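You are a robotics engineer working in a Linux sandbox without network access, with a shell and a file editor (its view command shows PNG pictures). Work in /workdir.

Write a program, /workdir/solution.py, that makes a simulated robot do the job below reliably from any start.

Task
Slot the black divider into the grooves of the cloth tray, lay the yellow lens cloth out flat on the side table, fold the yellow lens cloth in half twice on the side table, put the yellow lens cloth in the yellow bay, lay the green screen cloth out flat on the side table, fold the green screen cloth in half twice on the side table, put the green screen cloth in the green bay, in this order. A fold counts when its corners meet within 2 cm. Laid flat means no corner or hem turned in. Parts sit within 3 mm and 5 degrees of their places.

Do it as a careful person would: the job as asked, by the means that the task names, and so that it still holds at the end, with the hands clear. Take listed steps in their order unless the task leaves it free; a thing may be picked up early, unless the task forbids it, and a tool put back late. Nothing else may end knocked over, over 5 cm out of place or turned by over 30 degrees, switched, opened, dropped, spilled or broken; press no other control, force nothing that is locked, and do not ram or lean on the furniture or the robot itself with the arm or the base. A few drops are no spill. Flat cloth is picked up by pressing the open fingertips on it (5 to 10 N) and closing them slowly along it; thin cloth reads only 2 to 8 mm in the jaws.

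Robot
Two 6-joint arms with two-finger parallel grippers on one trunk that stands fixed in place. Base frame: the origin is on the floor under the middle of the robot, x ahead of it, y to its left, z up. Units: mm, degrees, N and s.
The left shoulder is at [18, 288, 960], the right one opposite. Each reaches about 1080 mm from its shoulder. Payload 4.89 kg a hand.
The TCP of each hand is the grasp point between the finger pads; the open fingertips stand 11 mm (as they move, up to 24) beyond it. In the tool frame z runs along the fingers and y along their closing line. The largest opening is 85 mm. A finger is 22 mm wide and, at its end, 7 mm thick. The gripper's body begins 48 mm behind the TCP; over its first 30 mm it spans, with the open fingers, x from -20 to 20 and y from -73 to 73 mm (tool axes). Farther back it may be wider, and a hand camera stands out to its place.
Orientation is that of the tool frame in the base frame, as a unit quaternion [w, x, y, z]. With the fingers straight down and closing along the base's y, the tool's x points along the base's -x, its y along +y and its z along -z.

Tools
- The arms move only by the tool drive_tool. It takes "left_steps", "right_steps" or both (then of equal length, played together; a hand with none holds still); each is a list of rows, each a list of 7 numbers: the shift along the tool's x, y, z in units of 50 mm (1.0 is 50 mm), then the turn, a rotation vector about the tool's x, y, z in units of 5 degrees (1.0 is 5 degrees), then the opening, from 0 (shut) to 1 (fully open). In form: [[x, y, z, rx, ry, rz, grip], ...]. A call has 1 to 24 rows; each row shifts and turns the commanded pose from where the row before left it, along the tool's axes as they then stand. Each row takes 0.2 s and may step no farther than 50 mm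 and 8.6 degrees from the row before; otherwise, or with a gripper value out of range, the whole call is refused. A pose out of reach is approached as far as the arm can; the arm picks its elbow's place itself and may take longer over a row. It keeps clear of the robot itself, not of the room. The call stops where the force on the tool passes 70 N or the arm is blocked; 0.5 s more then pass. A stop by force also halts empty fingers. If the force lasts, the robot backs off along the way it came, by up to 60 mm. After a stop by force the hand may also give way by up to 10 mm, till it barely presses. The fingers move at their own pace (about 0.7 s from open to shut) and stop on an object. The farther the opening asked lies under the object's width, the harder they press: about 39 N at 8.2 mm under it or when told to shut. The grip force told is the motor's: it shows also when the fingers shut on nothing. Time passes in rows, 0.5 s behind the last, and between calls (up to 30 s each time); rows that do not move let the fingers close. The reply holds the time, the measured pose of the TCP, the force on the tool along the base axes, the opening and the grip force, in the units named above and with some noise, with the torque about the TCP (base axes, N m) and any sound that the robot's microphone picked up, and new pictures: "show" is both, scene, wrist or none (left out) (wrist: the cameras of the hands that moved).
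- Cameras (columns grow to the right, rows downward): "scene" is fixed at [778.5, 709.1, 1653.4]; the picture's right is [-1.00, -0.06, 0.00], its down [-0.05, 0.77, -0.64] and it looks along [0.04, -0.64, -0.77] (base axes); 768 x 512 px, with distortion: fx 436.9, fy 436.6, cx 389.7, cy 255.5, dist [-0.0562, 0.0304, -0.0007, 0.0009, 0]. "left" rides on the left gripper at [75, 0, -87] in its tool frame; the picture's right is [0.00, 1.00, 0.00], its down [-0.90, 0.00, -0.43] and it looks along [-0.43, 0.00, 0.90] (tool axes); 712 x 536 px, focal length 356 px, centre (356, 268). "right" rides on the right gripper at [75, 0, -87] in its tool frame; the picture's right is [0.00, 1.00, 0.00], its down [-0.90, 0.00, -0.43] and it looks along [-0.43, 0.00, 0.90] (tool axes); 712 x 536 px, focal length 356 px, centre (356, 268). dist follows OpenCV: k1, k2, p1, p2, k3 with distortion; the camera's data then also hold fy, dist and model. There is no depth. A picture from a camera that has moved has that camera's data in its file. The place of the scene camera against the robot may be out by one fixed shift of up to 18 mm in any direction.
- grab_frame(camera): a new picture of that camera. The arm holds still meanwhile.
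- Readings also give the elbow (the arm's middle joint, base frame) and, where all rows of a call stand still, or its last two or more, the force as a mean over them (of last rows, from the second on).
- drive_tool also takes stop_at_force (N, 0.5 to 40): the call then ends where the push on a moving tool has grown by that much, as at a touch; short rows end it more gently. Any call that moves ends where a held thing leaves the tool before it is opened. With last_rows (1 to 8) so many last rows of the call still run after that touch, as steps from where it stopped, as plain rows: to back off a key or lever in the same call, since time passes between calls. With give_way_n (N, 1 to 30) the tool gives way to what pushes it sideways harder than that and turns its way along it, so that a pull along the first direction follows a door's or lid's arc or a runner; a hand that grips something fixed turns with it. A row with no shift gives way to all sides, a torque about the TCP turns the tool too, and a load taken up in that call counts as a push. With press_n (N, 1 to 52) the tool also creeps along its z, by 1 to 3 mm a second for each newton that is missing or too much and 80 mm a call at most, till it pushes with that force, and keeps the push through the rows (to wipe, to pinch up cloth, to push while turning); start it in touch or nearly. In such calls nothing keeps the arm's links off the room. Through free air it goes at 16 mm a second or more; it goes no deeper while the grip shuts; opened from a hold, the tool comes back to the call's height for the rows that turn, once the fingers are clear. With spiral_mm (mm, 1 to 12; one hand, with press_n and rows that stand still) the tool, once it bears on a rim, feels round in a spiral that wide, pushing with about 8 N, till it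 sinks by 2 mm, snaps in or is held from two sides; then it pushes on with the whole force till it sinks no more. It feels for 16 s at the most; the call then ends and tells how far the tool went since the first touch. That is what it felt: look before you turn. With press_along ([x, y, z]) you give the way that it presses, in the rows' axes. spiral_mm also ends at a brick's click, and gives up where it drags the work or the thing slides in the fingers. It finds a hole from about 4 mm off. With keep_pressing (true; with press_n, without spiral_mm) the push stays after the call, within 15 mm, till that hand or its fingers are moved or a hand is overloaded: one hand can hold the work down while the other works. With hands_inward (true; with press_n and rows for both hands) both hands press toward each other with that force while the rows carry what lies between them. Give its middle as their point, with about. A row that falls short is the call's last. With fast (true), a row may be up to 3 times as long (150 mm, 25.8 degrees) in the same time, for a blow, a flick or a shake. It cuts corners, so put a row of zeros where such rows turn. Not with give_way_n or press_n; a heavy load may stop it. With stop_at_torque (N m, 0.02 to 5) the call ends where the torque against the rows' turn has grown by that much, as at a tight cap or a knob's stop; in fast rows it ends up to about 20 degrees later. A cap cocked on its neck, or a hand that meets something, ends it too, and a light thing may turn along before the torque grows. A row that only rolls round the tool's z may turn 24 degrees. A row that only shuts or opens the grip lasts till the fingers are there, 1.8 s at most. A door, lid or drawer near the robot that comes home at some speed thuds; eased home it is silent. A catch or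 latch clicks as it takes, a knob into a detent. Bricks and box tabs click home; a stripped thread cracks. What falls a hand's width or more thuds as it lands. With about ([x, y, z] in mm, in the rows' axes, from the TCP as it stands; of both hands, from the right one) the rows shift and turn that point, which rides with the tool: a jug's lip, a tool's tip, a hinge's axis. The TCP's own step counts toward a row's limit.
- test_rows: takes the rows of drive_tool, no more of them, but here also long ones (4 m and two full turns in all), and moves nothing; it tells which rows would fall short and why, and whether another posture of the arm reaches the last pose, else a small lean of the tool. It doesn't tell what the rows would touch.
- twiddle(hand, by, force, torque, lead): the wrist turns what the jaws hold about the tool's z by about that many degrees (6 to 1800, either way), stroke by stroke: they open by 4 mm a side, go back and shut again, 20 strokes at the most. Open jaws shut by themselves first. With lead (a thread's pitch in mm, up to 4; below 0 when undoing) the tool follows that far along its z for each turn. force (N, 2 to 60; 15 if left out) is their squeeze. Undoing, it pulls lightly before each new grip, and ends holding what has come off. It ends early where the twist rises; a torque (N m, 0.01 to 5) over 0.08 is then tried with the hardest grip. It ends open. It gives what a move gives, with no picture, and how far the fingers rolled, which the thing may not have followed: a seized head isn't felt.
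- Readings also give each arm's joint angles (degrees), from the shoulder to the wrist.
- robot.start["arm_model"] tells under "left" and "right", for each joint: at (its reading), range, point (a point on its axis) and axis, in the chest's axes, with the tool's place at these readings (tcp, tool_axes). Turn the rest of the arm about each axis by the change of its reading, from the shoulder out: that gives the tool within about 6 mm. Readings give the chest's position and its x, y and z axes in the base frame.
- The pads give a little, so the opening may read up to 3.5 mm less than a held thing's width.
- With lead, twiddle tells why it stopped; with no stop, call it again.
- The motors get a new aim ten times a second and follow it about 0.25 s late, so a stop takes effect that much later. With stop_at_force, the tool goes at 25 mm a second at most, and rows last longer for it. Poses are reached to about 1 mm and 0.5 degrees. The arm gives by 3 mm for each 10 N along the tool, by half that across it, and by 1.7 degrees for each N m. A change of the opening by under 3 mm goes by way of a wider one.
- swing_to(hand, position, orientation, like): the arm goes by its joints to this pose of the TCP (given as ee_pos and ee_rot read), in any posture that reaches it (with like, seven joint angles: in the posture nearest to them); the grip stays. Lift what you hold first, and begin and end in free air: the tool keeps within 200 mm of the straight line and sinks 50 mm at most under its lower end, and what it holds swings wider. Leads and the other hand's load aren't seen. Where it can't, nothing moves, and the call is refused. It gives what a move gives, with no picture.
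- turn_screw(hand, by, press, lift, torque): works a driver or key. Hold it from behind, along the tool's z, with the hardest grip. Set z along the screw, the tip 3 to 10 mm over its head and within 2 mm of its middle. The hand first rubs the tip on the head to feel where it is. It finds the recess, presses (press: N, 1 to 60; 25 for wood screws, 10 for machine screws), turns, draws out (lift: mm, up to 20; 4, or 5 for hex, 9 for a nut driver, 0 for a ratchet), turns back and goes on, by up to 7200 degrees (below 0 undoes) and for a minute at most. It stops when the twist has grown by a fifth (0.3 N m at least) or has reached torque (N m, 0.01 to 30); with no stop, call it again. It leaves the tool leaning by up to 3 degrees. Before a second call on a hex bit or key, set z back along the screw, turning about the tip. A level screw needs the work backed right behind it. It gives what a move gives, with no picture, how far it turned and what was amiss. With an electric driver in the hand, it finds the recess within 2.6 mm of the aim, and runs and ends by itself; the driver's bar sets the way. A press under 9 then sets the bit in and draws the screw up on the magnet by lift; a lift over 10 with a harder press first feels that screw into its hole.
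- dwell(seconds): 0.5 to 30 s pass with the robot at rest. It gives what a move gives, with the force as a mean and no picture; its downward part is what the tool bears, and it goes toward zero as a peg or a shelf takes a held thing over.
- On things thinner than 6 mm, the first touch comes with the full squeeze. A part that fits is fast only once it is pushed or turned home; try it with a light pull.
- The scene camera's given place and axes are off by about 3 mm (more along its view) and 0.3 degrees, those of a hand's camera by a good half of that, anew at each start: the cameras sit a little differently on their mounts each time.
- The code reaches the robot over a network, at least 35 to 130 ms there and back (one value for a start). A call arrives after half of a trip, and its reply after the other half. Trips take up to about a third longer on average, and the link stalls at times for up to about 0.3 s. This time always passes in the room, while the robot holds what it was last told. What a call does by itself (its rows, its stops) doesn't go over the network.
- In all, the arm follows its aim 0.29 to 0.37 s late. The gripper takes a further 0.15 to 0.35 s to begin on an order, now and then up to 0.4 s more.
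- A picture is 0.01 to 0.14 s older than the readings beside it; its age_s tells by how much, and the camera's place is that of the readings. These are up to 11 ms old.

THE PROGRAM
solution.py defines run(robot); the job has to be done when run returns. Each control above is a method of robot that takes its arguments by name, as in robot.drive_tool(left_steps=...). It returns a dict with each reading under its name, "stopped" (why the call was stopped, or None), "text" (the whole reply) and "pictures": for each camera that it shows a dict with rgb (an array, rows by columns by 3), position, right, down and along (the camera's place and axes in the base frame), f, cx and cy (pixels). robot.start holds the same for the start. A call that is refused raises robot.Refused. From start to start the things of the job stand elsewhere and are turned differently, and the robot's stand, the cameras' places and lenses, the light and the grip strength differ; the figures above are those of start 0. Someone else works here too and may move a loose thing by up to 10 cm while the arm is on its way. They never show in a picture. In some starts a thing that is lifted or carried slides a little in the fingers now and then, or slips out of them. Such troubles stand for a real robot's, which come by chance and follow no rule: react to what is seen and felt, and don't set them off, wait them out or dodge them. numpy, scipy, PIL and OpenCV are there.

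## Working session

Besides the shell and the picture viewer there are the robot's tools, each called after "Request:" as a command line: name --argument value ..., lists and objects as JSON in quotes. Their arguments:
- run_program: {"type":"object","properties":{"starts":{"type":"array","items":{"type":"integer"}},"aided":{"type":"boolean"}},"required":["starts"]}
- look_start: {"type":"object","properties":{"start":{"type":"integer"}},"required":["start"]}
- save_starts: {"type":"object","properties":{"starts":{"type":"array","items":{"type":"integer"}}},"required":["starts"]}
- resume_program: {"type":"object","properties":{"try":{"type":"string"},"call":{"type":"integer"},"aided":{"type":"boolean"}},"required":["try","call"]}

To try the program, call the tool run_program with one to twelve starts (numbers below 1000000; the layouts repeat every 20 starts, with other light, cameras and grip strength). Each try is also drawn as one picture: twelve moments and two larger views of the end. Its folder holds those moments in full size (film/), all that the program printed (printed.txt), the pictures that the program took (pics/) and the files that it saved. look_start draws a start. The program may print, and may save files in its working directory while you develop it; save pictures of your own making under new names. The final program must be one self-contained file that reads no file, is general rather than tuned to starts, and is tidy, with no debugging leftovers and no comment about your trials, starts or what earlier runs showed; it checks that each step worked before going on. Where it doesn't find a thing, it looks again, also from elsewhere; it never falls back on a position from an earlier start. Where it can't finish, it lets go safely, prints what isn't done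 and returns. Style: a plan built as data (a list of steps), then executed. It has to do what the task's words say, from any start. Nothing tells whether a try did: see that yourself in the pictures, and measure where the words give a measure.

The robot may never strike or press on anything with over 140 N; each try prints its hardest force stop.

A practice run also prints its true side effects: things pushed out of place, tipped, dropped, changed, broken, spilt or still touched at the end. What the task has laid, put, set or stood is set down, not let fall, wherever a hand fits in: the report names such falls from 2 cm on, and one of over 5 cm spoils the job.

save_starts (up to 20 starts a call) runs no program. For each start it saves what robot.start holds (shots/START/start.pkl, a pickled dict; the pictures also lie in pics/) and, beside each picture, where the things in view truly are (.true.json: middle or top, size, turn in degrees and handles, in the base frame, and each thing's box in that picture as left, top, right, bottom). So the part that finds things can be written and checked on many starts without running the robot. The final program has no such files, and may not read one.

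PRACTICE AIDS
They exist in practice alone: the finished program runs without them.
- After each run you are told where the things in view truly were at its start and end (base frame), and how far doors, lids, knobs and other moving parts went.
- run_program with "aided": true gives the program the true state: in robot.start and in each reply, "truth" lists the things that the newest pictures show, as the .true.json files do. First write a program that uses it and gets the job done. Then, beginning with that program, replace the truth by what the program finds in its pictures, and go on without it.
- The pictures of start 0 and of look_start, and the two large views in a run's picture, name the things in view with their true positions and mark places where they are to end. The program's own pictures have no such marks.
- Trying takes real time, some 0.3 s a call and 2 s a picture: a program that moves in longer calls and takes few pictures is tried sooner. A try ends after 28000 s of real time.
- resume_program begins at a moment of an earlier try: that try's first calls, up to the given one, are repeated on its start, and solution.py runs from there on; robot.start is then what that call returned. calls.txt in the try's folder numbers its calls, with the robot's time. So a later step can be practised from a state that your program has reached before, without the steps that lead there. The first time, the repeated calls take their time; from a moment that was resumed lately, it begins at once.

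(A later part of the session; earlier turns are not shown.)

```bash
cd /workdir; cat dev/core.py
```

```text
"""Slot the divider into the cloth tray, then lay out, fold and stow the yellow and the green cloth.

Lengths are in mm and angles in degrees, in the robot's base frame; heights are above the side table.
"""
import itertools
import re
from collections import Counter, namedtuple
from functools import partial

import cv2
import numpy as np
from scipy.optimize import differential_evolution
from scipy.spatial.transform import Rotation

HANDS = ("left", "right")
SIDE = {"left": 1.0, "right": -1.0}
OTHER = {"left": "right", "right": "left"}
UP = np.array([0.0, 0.0, 1.0])
FULL_GAP = 85.0
TIP = 24.0  # closed fingertips beyond the TCP
HELD = 0.7  # the jaws hold something when they stay this much wider than asked


class Setback(Exception):
    """A step did not work out; it can be tried again."""


# ---------------------------------------------------------------- geometry

def norm(v):
    return np.linalg.norm(v, axis=-1)


def unit(v):
    v = np.asarray(v, float)
    return v / max(norm(v), 1e-9)


def heading(v):
    return float(np.degrees(np.arctan2(v[1], v[0])))


def toward(angle):
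    return np.array([np.cos(np.radians(angle)), np.sin(np.radians(angle))])


def wrap(angle, period=360.0):
    return (angle + period / 2) % period - period / 2


def across(v):
    return np.array([-v[1], v[0]])


def jaw_yaw(line, near):
    """The yaw nearest to near at which the jaws close along the line."""
    return near + wrap(heading(line) - 90 - near, 180)


def tool_axes(yaw, lean=(0.0, 0.0)):
    """Fingers down, turned by yaw; lean is the way the fingertips slant, a level vector in degrees."""
    slant = Rotation.from_rotvec([lean[1], -lean[0], 0.0], degrees=True)
    return (slant * Rotation.from_euler("z", yaw, degrees=True)).as_matrix() @ np.diag([-1.0, 1.0, -1.0])


def fit_line(points):
    middle = points.mean(0)
    way = np.linalg.svd(points - middle, full_matrices=False)[2][0]
    return middle, way * np.sign(way @ (points[-1] - points[0]))


def crossing(first, second):
    (p, u), (q, v) = first, second
    return p + u * np.linalg.lstsq(np.stack([u, -v], 1), q - p, rcond=None)[0][0]


def patch(middle, way, length, width):
    """Points that cover a rectangle."""
    a, b = np.meshgrid(np.arange(-length / 2, length / 2 + 1, 2), np.arange(-width / 2, width / 2 + 1, 2))
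    return middle + a.reshape(-1, 1) * way + b.reshape(-1, 1) * across(way)


def fit_quad(border):
    """Where the four sides of an outline cross: near right, far right, far left, near left."""
    box = cv2.boxPoints(cv2.minAreaRect(border.astype(np.float32))).astype(float)
    if cv2.contourArea(box.astype(np.float32), True) < 0:
        box = box[::-1]
    for reach in (25, 8):
        lines = []
        for a, b in zip(box, np.roll(box, -1, 0)):
            way = unit(b - a)
            share = (border - a) @ way / max(norm(b - a), 1.0)
            near = border[(abs(share - 0.5) < 0.4) & (abs((border - a) @ across(way)) < reach)]
            if len(near) > 20:
                line = cv2.fitLine(near.astype(np.float32), cv2.DIST_HUBER, 0, 0.01, 0.01).ravel()
                a, way = line[2:], line[:2]
            lines.append((a, way))
        box = np.array([crossing(lines[k - 1], lines[k]) for k in range(4)], float)
    return np.roll(box, -np.argmin(box.sum(1)), 0)


class Box(namedtuple("Box", "middle way length width")):
    """A level rectangle; way runs along its length."""

    @classmethod
    def around(cls, points):
        middle, (a, b), angle = cv2.minAreaRect(np.asarray(points, np.float32))
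        return cls(np.array(middle), toward(angle + 90 * (b > a)), max(a, b) + 1, min(a, b) + 1)

    def holds(self, points, margin=0.0):
        offset = points - self.middle
        return (abs(offset @ self.way) < self.length / 2 + margin) & (abs(offset @ across(self.way)) < self.width / 2 + margin)


# ---------------------------------------------------------------- arms

class Arms:
    """Both arms, moved by poses in the base frame. A pose is a TCP position and the tool's axes."""

    def __init__(self, robot):
        self.robot = robot
        self.now = dict(robot.start)
        self.grip = {h: min(self.gap(h), FULL_GAP) for h in HANDS}
        self.grip = {h: (0.0 if self.now[h + "_gripper_force"] > 5 else self.grip[h]) for h in HANDS}  #D
        self.aim = {h: self.measured(h) for h in HANDS}  #D
        chest, axes = np.array(self.now["chest position"]), np.array(self.now["chest axes"])
        self.base = {h: chest + np.array(self.now["arm_model"][h]["point"][0]) @ axes for h in HANDS}

    def measured(self, hand):
        w, x, y, z = self.now[hand + "_ee_rot"]
        return np.array(self.now[hand + "_ee_pos"], float), Rotation.from_quat([x, y, z, w]).as_matrix()

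    def gap(self, hand):
        return self.now[hand + "_finger_gap"]

    def holds(self, hand):
        return self.gap(hand) > self.grip[hand] + HELD

    def tip(self, hand):
        p, axes = self.measured(hand)
        return p + TIP * axes[:, 2]

    def shifted(self, hand, shift):
        p, axes = self.measured(hand)
        return p + shift, axes

    def yaw(self, hand):
        axes = self.measured(hand)[1]
        slant = Rotation.align_vectors([-UP], [axes[:, 2]])[0].as_matrix()
        return heading(-(slant @ axes)[:, 0])

    def span(self, hand, p, axes):
        """How far upper arm and forearm have to stretch for this pose."""
        wrist = p - 242.0 * axes[:, 2] - self.base[hand]
        bearing = heading(wrist) + SIDE[hand] * np.degrees(np.arcsin(min(134.0 / norm(wrist[:2]), 1.0)))
        out = np.append(toward(bearing), 0.0)
        link = unit(np.cross(axes[:, 2], np.cross(UP, out)))
        wrist = wrist - 100.0 * link * np.sign(link @ out)
        return float(np.hypot(wrist @ out, wrist[2]))

    def pose(self, hand, tip, yaw, level_jaws=False, lean=(0.0, 0.0)):
        """The most upright pose with the closed fingertips at tip, or None if that is out of reach."""
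        tip = np.asarray(tip, float)
        way = unit((tip - self.base[hand])[:2])
        if level_jaws:
            way = toward(yaw) * np.sign(toward(yaw) @ way)
        for slant in range(46):
            axes = tool_axes(yaw, way * slant + lean)
            p = tip - TIP * axes[:, 2]
            if self.span(hand, p, axes) < 800.0:
                return p, axes
        return None

    def drive(self, rows, show="none", **options):
        """Play rows for one or both hands; gives the reply and the number of rows that were played."""
        count = max(len(steps) for steps in rows.values())
        for first in range(0, count, 24):
            reply = self.robot.drive_tool(show=show if first + 24 >= count else "none", **options,
                                          **{h + "_steps": steps[first:first + 24] for h, steps in rows.items()})
            dcall(self, reply, rows)  #D
            self.now.update(reply)
            if reply["stopped"]:
                row = re.search(r"row (\d+)", reply["stopped"])
                count = min(count, first + (int(row.group(1)) if row else 1))
                break
        self.grip.update({h: steps[-1][6] * FULL_GAP for h, steps in rows.items()})
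        return reply, count

    def rows(self, stages, step, turn, gaps):
        """Rows through the stages, easing into the last, and the stage that each row belongs to."""
        hands = [h for h in HANDS if any(h in stage for stage in stages)]
        at = {h: self.measured(h) for h in hands}
        rows, owner = {h: [] for h in hands}, []
        for index, stage in enumerate(stages):
            goal = {h: stage.get(h, at[h]) for h in hands}
            turns = {h: Rotation.from_matrix(at[h][1].T @ goal[h][1]).as_rotvec(degrees=True) for h in hands}
            length = max(norm(goal[h][0] - at[h][0]) for h in hands)
            count = int(np.ceil(max(length / step, max(map(norm, turns.values())) / turn, 0.01)))
            shares = [1.0] * count + [0.3] * int(index == len(stages) - 1 and length / count > 12)
            owner += [index] * len(shares)
            for h in hands:
                axes, grip = at[h][1], gaps.get(h, self.grip[h]) / FULL_GAP
                for share in np.array(shares) / sum(shares):
                    shift = axes.T @ (goal[h][0] - at[h][0]) * share
                    rows[h].append([float(v) for v in (*shift / 50, *turns[h] * share / 5, grip)])
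                    axes = axes @ Rotation.from_rotvec(turns[h] * share, degrees=True).as_matrix()
            at = goal
        self.aim.update(at)  #D
        return rows, owner

    def move(self, *stages, step=45.0, turn=8.4, rest=0, gaps=None, holding=(), **options):
        """Each stage maps hands to poses; the hands pass through the stages together."""
        if any(pose is None for stage in stages for pose in stage.values()):
            raise Setback("a place is out of reach")
        for _ in range(4):
            rows, owner = self.rows(stages, step, turn, gaps or {})
            reply, played = self.drive({h: r + [[0.0] * 6 + r[-1][6:]] * rest for h, r in rows.items()}, **options)
            if not all(map(self.holds, holding)):
                raise Setback("the grip was lost")
            if "left the tool" not in (reply["stopped"] or ""):
                break
            stages = stages[owner[min(played, len(owner)) - 1]:]
        if reply["stopped"] and "stop_at_force" not in options and "left the tool" not in reply["stopped"]:
            raise Setback("an arm was stopped: " + reply["stopped"])
        return reply

    def touch(self, hand, pose, force=4.0, press=None):
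        """Go slowly toward a pose; tells whether something was met, and then leans on it with press."""
        met = bool(self.move({hand: pose}, step=4, stop_at_force=force)["stopped"])
        if met and press:
            self.fingers({hand: [self.grip[hand]] * 4}, press_n=press)
        return met

    def fingers(self, gaps, **options):
        """One still row for each opening."""
        return self.drive({h: [[0.0] * 6 + [float(g) / FULL_GAP] for g in np.atleast_1d(gap)] for h, gap in gaps.items()}, **options)[0]

    def pictures(self, poses, *by_way_of, **options):
        """Go to the poses and take a picture with each of those hands."""
        shots = self.move(*by_way_of, poses, rest=1, show="wrist", **options)["pictures"]
        return [shots[h] if h in shots else self.robot.grab_frame(camera=h)["pictures"][h] for h in poses]


# ---------------------------------------------------------------- pictures

ORIGIN = np.array([480.0, -660.0])
SHAPE = (680, 1320)
GRID = np.stack(np.meshgrid(np.arange(SHAPE[0]), np.arange(SHAPE[1]), indexing="ij"), -1) + ORIGIN
LINE = 12  # a dark bar up to this wide is a line
COLOURS = {"yellow": (36, 64, 0.54, 0.15), "green": (95, 170, 0.25, 0.08)}  # hue range, least saturation and value


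def cell(points):
    index = np.round(np.asarray(points) - ORIGIN).astype(int)
    return np.clip(index[..., 0], 0, SHAPE[0] - 1), np.clip(index[..., 1], 0, SHAPE[1] - 1)


def sample(picture, points):
    """The colours that a hand camera sees at a 2-d array of points, and where the open fingers leave them in view."""
    offset = points - np.asarray(picture["position"])
    depth = np.maximum(offset @ picture["along"], 1.0)
    x, y = offset @ picture["right"] / depth, offset @ picture["down"] / depth
    column, row = (picture["f"] * x + picture["cx"]).astype(np.float32), (picture["f"] * y + picture["cy"]).astype(np.float32)
    rows, columns = picture["rgb"].shape[:2]
    fingers = (y > 0.66) | (y > 0.11 + 0.7 * np.maximum(abs(x) - 0.47, 0)) & (abs(x) > 0.3 + 0.6 * np.maximum(y - 0.33, 0))
    seen = (column > 2) & (column < columns - 3) & (row > 2) & (row < rows - 3) & ~fingers
    return cv2.remap(picture["rgb"], column, row, cv2.INTER_LINEAR), seen


def grown(mask, radius):
    """A mask widened by a radius, or narrowed by a negative one."""
    if radius < 0:
        return ~grown(~mask, -radius)
    return cv2.distanceTransform((~mask).astype(np.uint8), cv2.DIST_L2, 5) <= radius + 0.01


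def regions(mask, least):
    """The connected regions of at least that area, largest first."""
    count, labels, stats, _ = cv2.connectedComponentsWithStats(mask.astype(np.uint8))
    areas = stats[:, cv2.CC_STAT_AREA]
    return [labels == k for k in sorted(range(1, count), key=lambda k: -areas[k]) if areas[k] >= least]


def outline(region):
    """A region's border, counter-clockwise, a point every millimetre."""
    contours = cv2.findContours(region.astype(np.uint8), cv2.RETR_EXTERNAL, cv2.CHAIN_APPROX_NONE)[0]
    points = max(contours, key=cv2.contourArea)[:, 0, ::-1] + ORIGIN
    if cv2.contourArea(points.astype(np.float32), True) < 0:
        points = points[::-1]
    points = (np.roll(points, 1, 0) + 2 * points + np.roll(points, -1, 0)) / 4
    closed = np.vstack([points, points[:1]])
    length = np.append(0, np.cumsum(norm(np.diff(closed, axis=0))))
    return np.stack([np.interp(np.arange(0, length[-1], 1.0), length, closed[:, k]) for k in (0, 1)], 1)


class TopView:
    """A picture redrawn on the level plane at z, a pixel to the millimetre."""

    def __init__(self, picture, z):
        self.rgb, self.seen = sample(picture, np.dstack([GRID, np.full(SHAPE, z)]))
        smooth = cv2.GaussianBlur(self.rgb, (0, 0), 0.8).astype(np.float32) / 255
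        self.hue, self.saturation, self.value = cv2.split(cv2.cvtColor(smooth, cv2.COLOR_RGB2HSV))
        warm = (self.hue > 12) & (self.hue < 42) & (self.saturation > 0.16) & (self.saturation < 0.54)
        self.light = np.percentile(self.value[warm], 80) if warm.any() else 1.0
        lit = warm & (self.value > 0.9 * self.light)
        tint = np.median(self.saturation[lit]) if lit.any() else 0.3
        glare = (self.value > 0.97) & (self.saturation < 0.5)
        self.wood = self.seen & (glare | warm & (self.saturation > 0.7 * tint) & (self.value > 0.45 * self.light))

    def colour(self, name):
        low, high, saturation, value = COLOURS[name]
        return (self.hue > low) & (self.hue < high) & (self.saturation > saturation) & (self.value > value)

    def cool(self):
        """Green or blue."""
        return (self.hue > 80) & (self.hue < 270) & (self.saturation > 0.25) & (self.value > 0.1 * self.light)

    def lines(self, width):
        """How much darker than both their sides lines up to that width are; zero elsewhere."""
        around = cv2.morphologyEx(self.value, cv2.MORPH_CLOSE, np.ones((width, width))) + 1e-3
        darkest = cv2.erode(self.value, np.ones((7, 7)))
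        return ((self.value < (around + darkest) / 2) & (darkest < 0.7 * around) & ~grown(self.cool(), 2)) * (1 - self.value / around)

    def black(self):
        """Narrow faces that are very dark, or dark and, unlike shadows on the wood, grey."""
        red, _, blue = cv2.split(cv2.GaussianBlur(self.rgb.astype(np.float32), (0, 0), 1.0) + 4)
        grey = blue / red > 1.08 * np.median((blue / red)[self.wood] if self.wood.any() else 0.7)
        dark = (self.value < np.where(grey, 0.5, 0.33) * self.light) & ~self.cool()
        wide = grown(grown(dark | ~self.seen, -38), 50)
        return grown(grown(dark & self.seen & ~wide, -1), 1)


def agreed(views, masks):
    """Where all the views that see a place have it in their masks."""
    return np.any([v.seen for v in views], 0) & np.all([mask | ~v.seen for v, mask in zip(views, masks)], 0)
```

```bash
cd /workdir; cat dev/table.py
```

```text
# ---------------------------------------------------------------- table and tray

TRAY = (340.0, 168.0)
BAY = 162.0
FLOOR, RIM = 4.0, 40.0
VANTAGES = ((690, 190, 0), (760, 320, 20), (640, 120, -20), (720, 250, 60))  # ahead, aside and higher


class Table:
    """The side table: its height, its front edge, the tray on it and what else takes up room there."""

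    def __init__(self, arms):
        self.arms = arms
        self.felt = False
        self.camera_error = None

    def at(self, hand, place, height, yaw, **options):
        return self.arms.pose(hand, [*place, self.z + height], yaw, **options)

    def aside(self, hand):
        return self.at(hand, (self.edge + 10, self.spot + SIDE[hand] * 340), 260, 0)

    def height(self, hand):
        return self.arms.tip(hand)[2] - self.z

    def overviews(self):
        """Pairs of pictures of the whole table, each from another place."""
        for ahead, aside, higher in VANTAGES:
            poses = {h: self.arms.pose(h, [ahead, SIDE[h] * aside, self.arms.base[h][2] + 170 + higher], 0) for h in HANDS}
            yield self.arms.pictures(poses, gaps=dict.fromkeys(HANDS, FULL_GAP))

    def survey(self):
        for pictures in self.overviews():
            self.z = self.level_of(pictures)
            if self.chart(pictures):
                self.feel_height()
                self.felt = self.chart(pictures)
                return
        raise Setback("the table with the tray is not in view")

    @staticmethod
    def level_of(pictures):
        """The height at which two pictures match best."""
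        def match(z):
            grid = GRID[::4, ::4]
            (a, seen), (b, also) = (sample(picture, np.dstack([grid, np.full(grid.shape[:2], z)])) for picture in pictures)
            a, b = (cv2.Laplacian(cv2.GaussianBlur(np.log(rgb + 10.0), (0, 0), 1.5), -1)[grown(seen & also, -5)] for rgb in (a, b))
            return (a * b).sum() / np.sqrt((a * a).sum() * (b * b).sum() + 1e-9)
        rough = max(np.arange(600.0, 950.0, 8.0), key=match)
        return max(rough + np.arange(-7.0, 8.0), key=match)

    def chart(self, pictures):
        views = [TopView(picture, self.z) for picture in pictures]
        top = regions(grown(np.any([v.wood & (v.value > 0.8 * v.light) for v in views], 0), -3), 40000)
        self.tray = self.find_tray(views)
        if not (top and self.tray):
            return False
        top = grown(top[0], 3)
        self.edge = float(np.median(GRID[top.argmax(0), 0, 0][top.any(0)])) - 0.5
        self.top = (GRID[..., 0] > self.edge) & Box.around(GRID[top]).holds(GRID)
        self.tray_hand = "right" if self.tray.middle[1] < 0 else "left"
        self.away = -SIDE[self.tray_hand]
        self.taken = np.zeros(SHAPE, bool)
        self.note(views)
        self.spot = self.find_spot()
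        say("TABLE z %.1f edge %.1f spot %.0f" % (self.z, self.edge, self.spot), self.tray)  #D
        return True

    def feel_height(self):
        hand, place = OTHER[self.tray_hand], (self.edge + 30, self.clear_place(50, 50, self.spot))
        self.arms.move({hand: self.at(hand, place, 35, 0)}, gaps={hand: 0.0})
        if not self.arms.touch(hand, self.at(hand, place, -25, 0), press=3):
            raise Setback("the table was not felt where it was seen")
        self.z = self.arms.tip(hand)[2]
        self.arms.move({hand: self.at(hand, place, 120, 0)}, {hand: self.aside(hand)})

    def note(self, views):
        """Keep track of where the two cloths lie, and where other things do."""
        things = agreed(views, [~v.wood & ~grown(v.colour("yellow") | v.colour("green"), 8) for v in views])
        self.taken &= ~np.any([v.wood for v in views], 0)
        self.taken |= grown(grown(things & self.top & ~self.tray.holds(GRID, 10), -3), 3)
        self.cloths = agreed(views, [v.colour("yellow") | v.colour("green") for v in views])

    def in_the_way(self):
        return self.taken | self.tray.holds(GRID)

    def clear_place(self, depth, length, near):
        """The nearest y at which a stretch along the front edge is free."""
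        strip = (GRID[:, 0, 0] > self.edge + 6) & (GRID[:, 0, 0] < self.edge + depth)
        busy = (self.in_the_way() | self.cloths | ~self.top)[strip].sum(0) > 3
        free = GRID[0, np.convolve(busy, np.ones(length), "same") == 0, 1]
        if not len(free):
            raise Setback("there is no room along the table's edge")
        return float(free[np.argmin(abs(free - near))])

    def find_spot(self):
        """The y of the work spot: as far from the tray as the nearest wide thing beyond it allows."""
        strip = (GRID[:, 0, 0] > self.edge + 20) & (GRID[:, 0, 0] < self.edge + 250)
        wide = grown(grown(self.taken, -40), 40) | ~self.top
        beyond = self.away * (GRID[0, :, 1] - self.tray.middle[1])
        room = beyond[wide[strip].any(0) & (beyond > 450)].min(initial=700)
        return float(self.tray.middle[1] + self.away * (room - 165))

    @staticmethod
    def find_tray(views):
        """The pair of a yellow and a green square that lie side by side; way points to the green one."""
        found = []
        for view in views:
            squares = [[(Box.around(GRID[r]), r.sum()) for r in regions(view.colour(colour), 9000)] for colour in COLOURS]
            for (yellow, filled), (green, also) in itertools.product(*squares):
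                line = green.middle - yellow.middle
                ragged = 2 - filled / (yellow.length * yellow.width) - also / (green.length * green.width)
                found.append((abs(norm(line) - TRAY[0] / 2) / 50 + 3 * ragged, (yellow.middle + green.middle) / 2, unit(line)))
        cost, middle, way = min(found, key=lambda pair: pair[0], default=(9, None, None))
        return Box(middle, way, *TRAY) if cost < 1.2 else None

    def tray_yaw(self):
        """The yaw at which the jaws close along the tray, with the camera on the side away from the work spot."""
        return jaw_yaw(self.tray.way, self.away * 90)

    def close_look(self, hand, place, height, yaw, **options):
        """One hand's picture from above a place, the other hand out of the way."""
        poses = {hand: self.at(hand, place, height, yaw), OTHER[hand]: self.aside(OTHER[hand])}
        if norm(poses[OTHER[hand]][0] - self.arms.measured(OTHER[hand])[0]) < 20:
            del poses[OTHER[hand]]
        picture = self.arms.pictures(poses, gaps={} if options.get("holding") else {hand: FULL_GAP}, **options)[0]
        if hand == self.tray_hand and self.camera_error is not None:
            picture = dict(picture, position=picture["position"] - self.arms.measured(hand)[1] @ self.camera_error)
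        return picture

    def sight_tray(self, yaw=None, **options):
        """Find the tray anew from above, by the rectangle of its two bay floors; gives the picture."""
        for higher in (0, 0, 120, 0):
            turn = self.tray_yaw() if yaw is None else yaw
            picture = self.close_look(self.tray_hand, self.tray.middle + 25 * toward(turn), 165 + higher, turn, **options)
            view = TopView(picture, self.z + FLOOR)
            tray = self.find_tray([view])
            if tray is None:
                continue
            floors = [r for colour in COLOURS for r in regions(view.colour(colour), 9000) if tray.holds(GRID[r].mean(0))]
            quad = fit_quad(np.vstack([outline(floor) for floor in floors]))
            sides = np.roll(quad, -1, 0) - quad
            way = unit(sum(side * np.sign(side @ tray.way) for side in sides if abs(unit(side) @ tray.way) > 0.7))
            moved, self.tray = norm(quad.mean(0) - self.tray.middle), Box(quad.mean(0), way, *TRAY)
            say("  tray", np.round(self.tray.middle, 1), "%.2f" % heading(way), np.round(norm(sides), 1))  #D
            if moved < 15 and not higher:
                return picture
        raise Setback("the tray is not where it was")

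    def measure_tray(self):
        """Two looks from opposite ways give the tray's true place and the camera's own error."""
        hand, yaw, seen = self.tray_hand, self.tray_yaw(), []
        for turn in (yaw - self.away * 180, yaw):
            self.arms.move({hand: self.at(hand, self.tray.middle, 165, yaw - self.away * 90)}, gaps={hand: FULL_GAP})
            self.sight_tray(turn)
            seen.append(self.tray.middle)
        error = (seen[1] - seen[0]) / 2
        if norm(error) > 6:
            raise Setback("the tray moved while it was measured")
        self.camera_error = self.arms.measured(hand)[1].T @ np.append(error, 0)
        self.tray = self.tray._replace(middle=self.tray.middle - error)
        say("TRAY", self.tray, "error", self.camera_error)  #D

    def bay(self, colour):
        return Box(self.tray.middle + self.tray.way * TRAY[0] / 4 * (1 if colour == "green" else -1), self.tray.way, BAY, BAY)

    def let_go(self, sweeps):
        """Open a little, move level by the given shift, and rise."""
        arms = self.arms
        arms.fingers({h: min(arms.gap(h) + 20, FULL_GAP) for h in sweeps})
        arms.move(*({h: arms.shifted(h, [*sweep, rise]) for h, sweep in sweeps.items()} for rise in (0, 70)), step=18)

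    def free_hands(self):
        """Set down whatever is still held, low over the work spot, and lift both hands off the table."""
        arms = self.arms
        if not self.felt:
            arms.move({h: arms.shifted(h, 100 * UP) for h in HANDS})
            return
        holders = sorted(filter(arms.holds, HANDS), key=self.height, reverse=True)
        carrier = holders[0] if holders and self.height(holders[0]) > 50 else None
        for hand in HANDS:
            if hand != carrier and (hand in holders or self.height(hand) < 100):
                self.let_go({hand: np.zeros(2)})
        if carrier:
            yaw, x, side = arms.yaw(carrier), self.edge + 130, SIDE[carrier]
            arms.move({carrier: self.at(carrier, (max(arms.tip(carrier)[0], self.edge + 70), arms.tip(carrier)[1]), 320, yaw),
                       OTHER[carrier]: self.aside(OTHER[carrier])}, {carrier: self.at(carrier, (x, self.spot - side * 130), 320, yaw)},
                      {carrier: self.at(carrier, (x, self.spot + side * 70), 70, yaw)}, step=30)
            arms.touch(carrier, self.at(carrier, (x, self.spot + side * 90), 12, yaw))
            self.let_go({carrier: np.zeros(2)})

    def withdraw(self):
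        self.arms.move({h: self.aside(h) for h in HANDS})

    def hands_clear(self):
        return all(self.height(h) > 200 and not self.arms.holds(h) for h in HANDS)


# ---------------------------------------------------------------- divider and its stand

PLATE = (160.0, 46.0)
PLATE_TOP = FLOOR + PLATE[1]
STAND_WIDTH, STAND_TOP = 40.0, 14.0


def dark_lines(table, picture, height, width=LINE, shortest=0.8):
    """Lines over the table that are as long as the divider's edge, or as the slot in its stand; plainest first."""
    view = TopView(picture, table.z + height)
    dark = view.lines(width) * view.seen * grown(table.top, 25)
    boxes = [Box.around(GRID[r]) for r in sorted(regions(dark > 0, 250), key=lambda r: -dark[r].sum() * dark[r].mean())]
    return [box for box in boxes if shortest < box.length / PLATE[0] < 1.15 and box.width < width and table.top[cell(box.middle)]]


def home_in(table, hand, box, near, detect):
    """Look down along a line, from above its middle, till it stays put; gives its outline and the picture."""
    for _ in range(4):
        yaw = jaw_yaw(across(box.way), near)
        if table.at(hand, box.middle, 150, yaw) is None:
            break
        picture = table.close_look(hand, box.middle, 150, yaw)
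        before, box = box, next((line for line in detect(picture) if norm(line.middle - box.middle) < 130), None)
        say("  line", box and (np.round(box.middle, 1).tolist(), round(box.length), round(box.width)))  #D
        if box is None:
            break
        if norm(box.middle - before.middle) < 6 and abs(box.way @ before.way) > 0.995:
            return box, picture
    return None, None


def fit_plate(pictures, z, box):
    """The middle and the axes (length, width, thickness) of the plate that best covers what is black in the pictures."""
    views = [TopView(picture, z) for picture in pictures]
    blacks = [cv2.GaussianBlur(2.0 * view.black() - view.seen, (0, 0), 1.5) for view in views]
    spots = np.array(list(itertools.product(np.linspace(-0.48, 0.48, 25) * PLATE[0], np.linspace(-0.45, 0.45, 10) * PLATE[1], [0])))

    def misfit(poses):
        axes = Rotation.from_euler("ZYX", poses.T[:, 3:], degrees=True).as_matrix()
        points, cover = poses.T[:, None, :3] + spots @ axes.transpose(0, 2, 1), 0.0
        for picture, black in zip(pictures, blacks):
            rays = points - picture["position"]
            scale = (z - picture["position"][2]) / rays[..., 2]
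            area = abs((rays * axes[:, None, :, 2]).sum(2) / rays[..., 2]) * scale ** 2
            cover = cover + (black[cell(picture["position"][:2] + rays[..., :2] * scale[..., None])] * area).mean(1)
        return np.maximum(z - 3 - points[..., 2].min(1), 0) / 20 - cover

    middle, reach = np.array([*box.middle, z + 36, heading(box.way), 0, 0]), np.array([50, 50, 36, 20, 40, 100])
    best = differential_evolution(misfit, np.stack([middle - reach, middle + reach], 1), popsize=25, maxiter=150, tol=0.002,
                                  seed=0, polish=False, vectorized=True, updating="deferred")
    say("FIT %.2f" % -best.fun, np.round(best.x, 1).tolist())  #D
    return (best.x[:3], Rotation.from_euler("ZYX", best.x[3:], degrees=True).as_matrix()) if best.fun < -0.4 else None


class Divider:
    """The black plate. It is held at its top edge, with its lower edge at self.reach beyond the fingertips."""

    def __init__(self, table):
        self.table, self.arms = table, table.arms
        self.reach = 24.0
        self.home = None

    @property
    def hand(self):
        return self.table.tray_hand

    def at(self, place, height, yaw, **options):
        return self.table.at(self.hand, place, height, yaw, **options)

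    def along(self, way):
        return jaw_yaw(across(way), self.table.away * 90)

    def slot(self):
        if self.table.camera_error is None:
            self.table.measure_tray()
        self.take()
        self.insert()

    def sightings(self):
        """Black things of about the divider's size, then dark lines, as seen from one place after another."""
        table = self.table
        for pictures in table.overviews():
            table.note([TopView(picture, table.z) for picture in pictures])
            faces = [r for picture in pictures for r in regions(TopView(picture, table.z + 20).black() & grown(table.top, -5), 500)]
            boxes = [Box.around(GRID[face]) for face in sorted(faces, key=lambda face: -face.sum())]
            boxes = [box for box in boxes if 90 < box.length < 210 and box.width < 65]
            boxes += [line for picture in pictures for line in dark_lines(table, picture, 20, 2 * LINE)]
            yield from [box for k, box in enumerate(boxes) if all(norm(box.middle - other.middle) > 25 for other in boxes[:k])][:3]

    def take(self):
        table, hand = self.table, self.hand
        for rough in self.sightings():
            edge, _ = home_in(table, hand, rough, table.away * 90, lambda picture: dark_lines(table, picture, PLATE_TOP, shortest=0.92))
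            if edge and rough.width < 35 and (self.home is None or norm(edge.middle - self.home.middle) < 10):
                self.take_by_edge(np.append(edge.middle, table.z + PLATE_TOP), np.append(edge.way, 0), -UP, 34.0)
                self.home = self.home or edge
                return
            yaw = self.along(rough.way)
            places = [rough.middle + 30 * toward(yaw) + aside * across(rough.way) for aside in (110, 0, -110)]
            pictures = [table.close_look(hand, place, 170, yaw) for place in places if self.at(place, 170, yaw)]
            dfit(self.arms, pictures, rough)  #D
            found = fit_plate(pictures, table.z, rough) if len(pictures) > 1 else None
            if found:
                self.take_fallen(*found)
                return
        raise Setback("the divider is not in view")

    def grip_axes(self, length, down):
        x = length * -np.sign(length[:2] @ toward(self.along(length[:2])))
        return np.stack([x, np.cross(down, x), down], 1)

    def take_by_edge(self, top, length, down, opening):
        arms, hand, axes, depth = self.arms, self.hand, self.grip_axes(length, down), 22.0
        arms.move(*({hand: (top - (TIP + clear) * down, axes)} for clear in (55, 8)), gaps={hand: opening})
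        arms.touch(hand, (top - (TIP - depth) * down, axes))
        if (arms.tip(hand) - top) @ down > 6:
            arms.fingers({hand: 0.0})
        if not 1.5 < arms.gap(hand) < 4.5:
            raise Setback("the divider is not in the jaws")
        self.reach = PLATE[1] - depth
        arms.move({hand: arms.shifted(hand, 25 * UP)}, {hand: self.at(top[:2], top[2] - self.table.z + 45, arms.yaw(hand))},
                  step=20, holding=[hand])

    def take_fallen(self, middle, axes):
        """A divider on its edge is taken by the upper one, a lying one by way of the table's edge."""
        length, width, face = (axes * np.where(axes[2] > 0, -1, 1)).T
        if width[2] < face[2]:
            self.take_by_edge(middle - width * PLATE[1] / 2, length, width, 40.0)
        else:
            self.take_by_width(middle, length, face)
            self.turn_upright()
        self.level()

    def take_by_width(self, middle, length, down):
        arms, hand, axes = self.arms, self.hand, self.grip_axes(length, down)
        arms.move(*({hand: (middle - (TIP + clear) * down, axes)} for clear in (80, 12)), gaps={hand: PLATE[1] + 12})
        arms.touch(hand, (middle - (TIP - 12) * down, axes))
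        if (arms.tip(hand) - middle) @ down > 0:
            arms.fingers({hand: [PLATE[1] + 4, PLATE[1] - 10, PLATE[1] - 10]})
        if abs(arms.gap(hand) - PLATE[1]) > 5 or not arms.holds(hand):
            self.drag_clear(middle)
            raise Setback("the divider could not be gripped where it lay")
        arms.move({hand: self.at(middle[:2], 85, arms.yaw(hand))}, step=15, holding=[hand])

    def drag_clear(self, middle):
        arms, table, hand = self.arms, self.table, self.hand
        table.let_go({hand: np.zeros(2)})
        yaw, line = arms.yaw(hand), (table.tray.middle if table.tray.holds(middle[:2]) else (table.edge + 120, table.spot)) - middle[:2]
        arms.move({hand: self.at(middle[:2], middle[2] - table.z + 15, yaw)}, gaps={hand: 0.0})
        arms.touch(hand, self.at(middle[:2], 0, yaw))
        arms.move({hand: arms.shifted(hand, [*(unit(line) * min(norm(line) / 2, 100)), 0])}, step=8, press_n=4)

    def turn_upright(self):
        """Lay the divider down so that it juts out over the table's edge, and take it there by its thickness."""
        arms, table, hand, yaw = self.arms, self.table, self.hand, self.table.away * 90
        y, jut, lean = table.clear_place(50, 190, table.spot), 17.0, 75.0
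        place = (table.edge - jut + PLATE[1] / 2, y)
        arms.move(*({hand: self.at(place, height, yaw)} for height in (75, 14)), step=25, holding=[hand])
        arms.touch(hand, self.at(place, -8, yaw))
        arms.fingers({hand: PLATE[1] + 14})
        arms.move({hand: self.at(place, 70, yaw)})
        arms.move(*({hand: self.at((table.edge - back, y), height, yaw, lean=(lean, 0))}
                    for back, height in ((70, 70), (50, 22), (2.5, 10))), gaps={hand: 40.0}, step=25)
        arms.fingers({hand: [28.0, 16.0, 6.0, 0.0]})
        dshots(arms, "edge", [hand])  #D
        if not 1.5 < arms.gap(hand) < 4.5:
            arms.move({hand: arms.shifted(hand, (-50, 0, 10))}, {hand: self.at(place, 100, yaw)}, gaps={hand: 40.0})
            raise Setback("the divider is not in the jaws")
        arms.move({hand: self.at((table.edge + 20, y), 60, yaw, lean=(lean, 0))},
                  {hand: self.at((table.edge + 35, y), 75, yaw)}, step=20, holding=[hand])

    def level(self):
        """Stand the held divider on the table: that squares it in the jaws and tells how far it sticks out."""
        arms, table, hand, yaw = self.arms, self.table, self.hand, self.table.away * 90
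        place = (table.edge + 35, table.clear_place(50, 190, table.spot))
        arms.move(*({hand: self.at(place, height, yaw)} for height in (95, 70)), step=30, holding=[hand])
        arms.touch(hand, self.at(place, 5, yaw), press=12)
        self.reach = table.height(hand)
        say("LEVEL reach %.1f" % self.reach)  #D
        arms.move({hand: self.at(place, 70 + self.reach, yaw)}, step=25, holding=[hand])

    def offset(self, picture):
        """How far the held divider's middle lies from the fingers, toward the camera."""
        tip, axes = self.arms.tip(self.hand), self.arms.measured(self.hand)[1]
        top = tip - (PLATE[1] - self.reach) * axes[:, 2]
        lengths, widths = np.arange(40.0, 125.0, 0.25), np.arange(-9.0, 9.1, 0.5)
        value = sample(picture, top + lengths[:, None, None] * axes[:, 0] + widths[:, None] * axes[:, 1])[0].max(2).astype(float)
        middle = np.argmin(value[:60].mean(0))
        line = value[:, max(middle - 1, 0):middle + 2].mean(1)
        black, light = np.median(line[:60]), np.median(value[:, [0, -1]])
        end = lengths[np.argmax(line > black + 0.3 * (light - black))]
        camera = (picture["position"] - top) @ axes
        if end < camera[0]:
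            end = camera[0] + (end - camera[0]) * (1 - PLATE[1] / camera[2])
        say("  plate end %.1f black %.0f light %.0f" % (end, black, light))  #D
        return end - PLATE[0] / 2 if abs(end - PLATE[0] / 2) < 35 else 0.0

    def insert(self):
        arms, table, hand = self.arms, self.table, self.hand
        for count, nudge in enumerate([(0, 0), (1.5, 0), (-1.5, 0), (0, 0), (0, 2), (0, -2), (3, 0), (-3, 0)]):
            if count == 3:
                self.level()
            offset = self.offset(table.sight_tray(holding=[hand]))
            yaw = table.tray_yaw()
            place = table.tray.middle + (offset + nudge[0]) * toward(yaw) + nudge[1] * table.tray.way
            above = {hand: self.at(place, RIM + self.reach + 8, yaw)}
            arms.move({hand: self.at(place, RIM + self.reach + 35, yaw)}, above, step=30, holding=[hand])
            arms.move(above, holding=[hand])
            dtruth(arms, "divider", True)  #D
            arms.touch(hand, self.at(place, FLOOR + self.reach - 4, yaw), force=3)
            say("INSERT", count, "offset %.1f depth %.1f" % (offset, table.height(hand) - self.reach))  #D
            if table.height(hand) - self.reach > RIM - 10:
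                arms.fingers({hand: [0.0] * 2}, press_n=9, spiral_mm=3)
                say("  SPIRAL depth %.1f" % (table.height(hand) - self.reach))  #D
            if table.height(hand) - self.reach < RIM - 10:
                arms.fingers({hand: [0.0] * 8}, press_n=9)
            if table.height(hand) - self.reach < FLOOR + 12:
                table.let_go({hand: np.zeros(2)})
                return
            arms.move({hand: arms.shifted(hand, 40 * UP)}, step=20, holding=[hand])
        raise Setback("the divider does not go into the grooves")

    def seated(self):
        """Its top edge shows along the tray's middle, and both its ends are felt to be down."""
        arms, table, hand = self.arms, self.table, self.hand
        picture, tray, yaw = table.sight_tray(), table.tray, table.tray_yaw()
        widths = np.arange(-4.0, 4.1, 0.5)
        for end in (-1, 1):
            points = tray.middle + end * np.arange(15.0, 70.0)[:, None, None] * across(tray.way) + widths[:, None] * tray.way
            value = sample(picture, np.dstack([points, np.full(points.shape[:2], table.z + PLATE_TOP)]))[0].max(2).mean(0)
            say("  seated line at %.1f contrast %.2f" % (widths[np.argmin(value)], value.min() / value.max()))  #D
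            if abs(widths[np.argmin(value)]) > 3 or value.min() > 0.7 * value.max():
                return False
        for end in (-1, 1):
            place = tray.middle + end * 45 * across(tray.way)
            arms.move(*({hand: self.at(place, PLATE_TOP + clear, yaw)} for clear in (50, 14)), gaps={hand: 0.0})
            arms.touch(hand, self.at(place, PLATE_TOP - 8, yaw), press=8)
            error = table.height(hand) - PLATE_TOP
            say("  seated top %.1f" % error)  #D
            arms.move({hand: arms.shifted(hand, 50 * UP)})
            if abs(error) > 2.5:
                return False
        return True


class Stand:
    """The divider's empty stand. It is slid along the table's edge to make room, and slid back at the end."""

    def __init__(self, table, divider):
        self.table, self.arms, self.divider = table, table.arms, divider
        self.home = self.last = self.parking = None

    @property
    def hand(self):
        return OTHER[self.table.tray_hand]

    def find(self):
        """The stand, by its slot; gives the picture."""
        table = self.table

        def guesses():
            yield from filter(None, [self.last or self.divider.home])
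            for pictures in table.overviews():
                table.note([TopView(picture, table.z) for picture in pictures])
                yield from [line for picture in pictures for line in slots(picture)[:2]]

        def slots(picture):
            return [line for line in dark_lines(table, picture, STAND_TOP) if not table.tray.holds(line.middle, 20)]
        for guess in guesses():
            bar, picture = home_in(table, self.hand, guess, -table.away * 90, slots)
            if bar:
                self.last = bar._replace(way=bar.way * np.sign(bar.way[1]) * table.away)
                say("STAND", self.last)  #D
                return picture
        raise Setback("the divider's stand is not in view")

    def slide(self, picture, goal):
        arms, table, hand, stand = self.arms, self.table, self.hand, self.last
        view = TopView(picture, table.z)
        cloth = view.colour("yellow") | view.colour("green")
        grip = min((35, 60, 0, -35), key=lambda s: cloth[cell(patch(stand.middle + s * stand.way, stand.way, 34, 80))].sum() // 20)

        def pose(box, height):
            return table.at(hand, box.middle + grip * box.way, height, jaw_yaw(across(box.way), -table.away * 90), level_jaws=True)
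        arms.move(*({hand: pose(stand, height)} for height in (70, STAND_TOP + 4)), gaps={hand: STAND_WIDTH + 15})
        if arms.touch(hand, pose(stand, 3)) and table.height(hand) > STAND_TOP - 8:
            raise Setback("the fingers did not get round the stand")
        arms.fingers({hand: [STAND_WIDTH + 4, STAND_WIDTH - 10]})
        if abs(arms.gap(hand) - STAND_WIDTH) > 6:
            raise Setback("the stand is not in the jaws")
        height = table.height(hand)
        lane = [self.parking._replace(middle=np.array([self.parking.middle[0], box.middle[1] + 25 * table.away * (box is not self.parking)]))
                for box in (stand, goal)]
        arms.move(*({hand: pose(box, height)} for box in (*lane, goal)), step=24, holding=[hand])
        self.last = goal
        arms.fingers({hand: STAND_WIDTH + 15})
        arms.move({hand: arms.shifted(hand, 70 * UP)})

    def park(self):
        table, picture = self.table, self.find()
        self.home = self.home or self.last
        self.parking = self.parking or Box(np.array([table.edge + 38, table.clear_place(62, 200, table.spot + 385 * table.away)]),
                                           np.array([0.0, table.away]), *self.last[2:])
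        self.slide(picture, self.parking)

    def put_back(self):
        if self.parking:
            self.slide(self.find(), self.home)

    def is_at(self, goal):
        self.find()
        return norm(self.last.middle - goal.middle) < 20 and self.last.way @ goal.way > 0.98

    def is_parked(self):
        return self.parking is not None and self.is_at(self.parking)

    def is_back(self):
        return self.parking is None or self.is_at(self.home)
```

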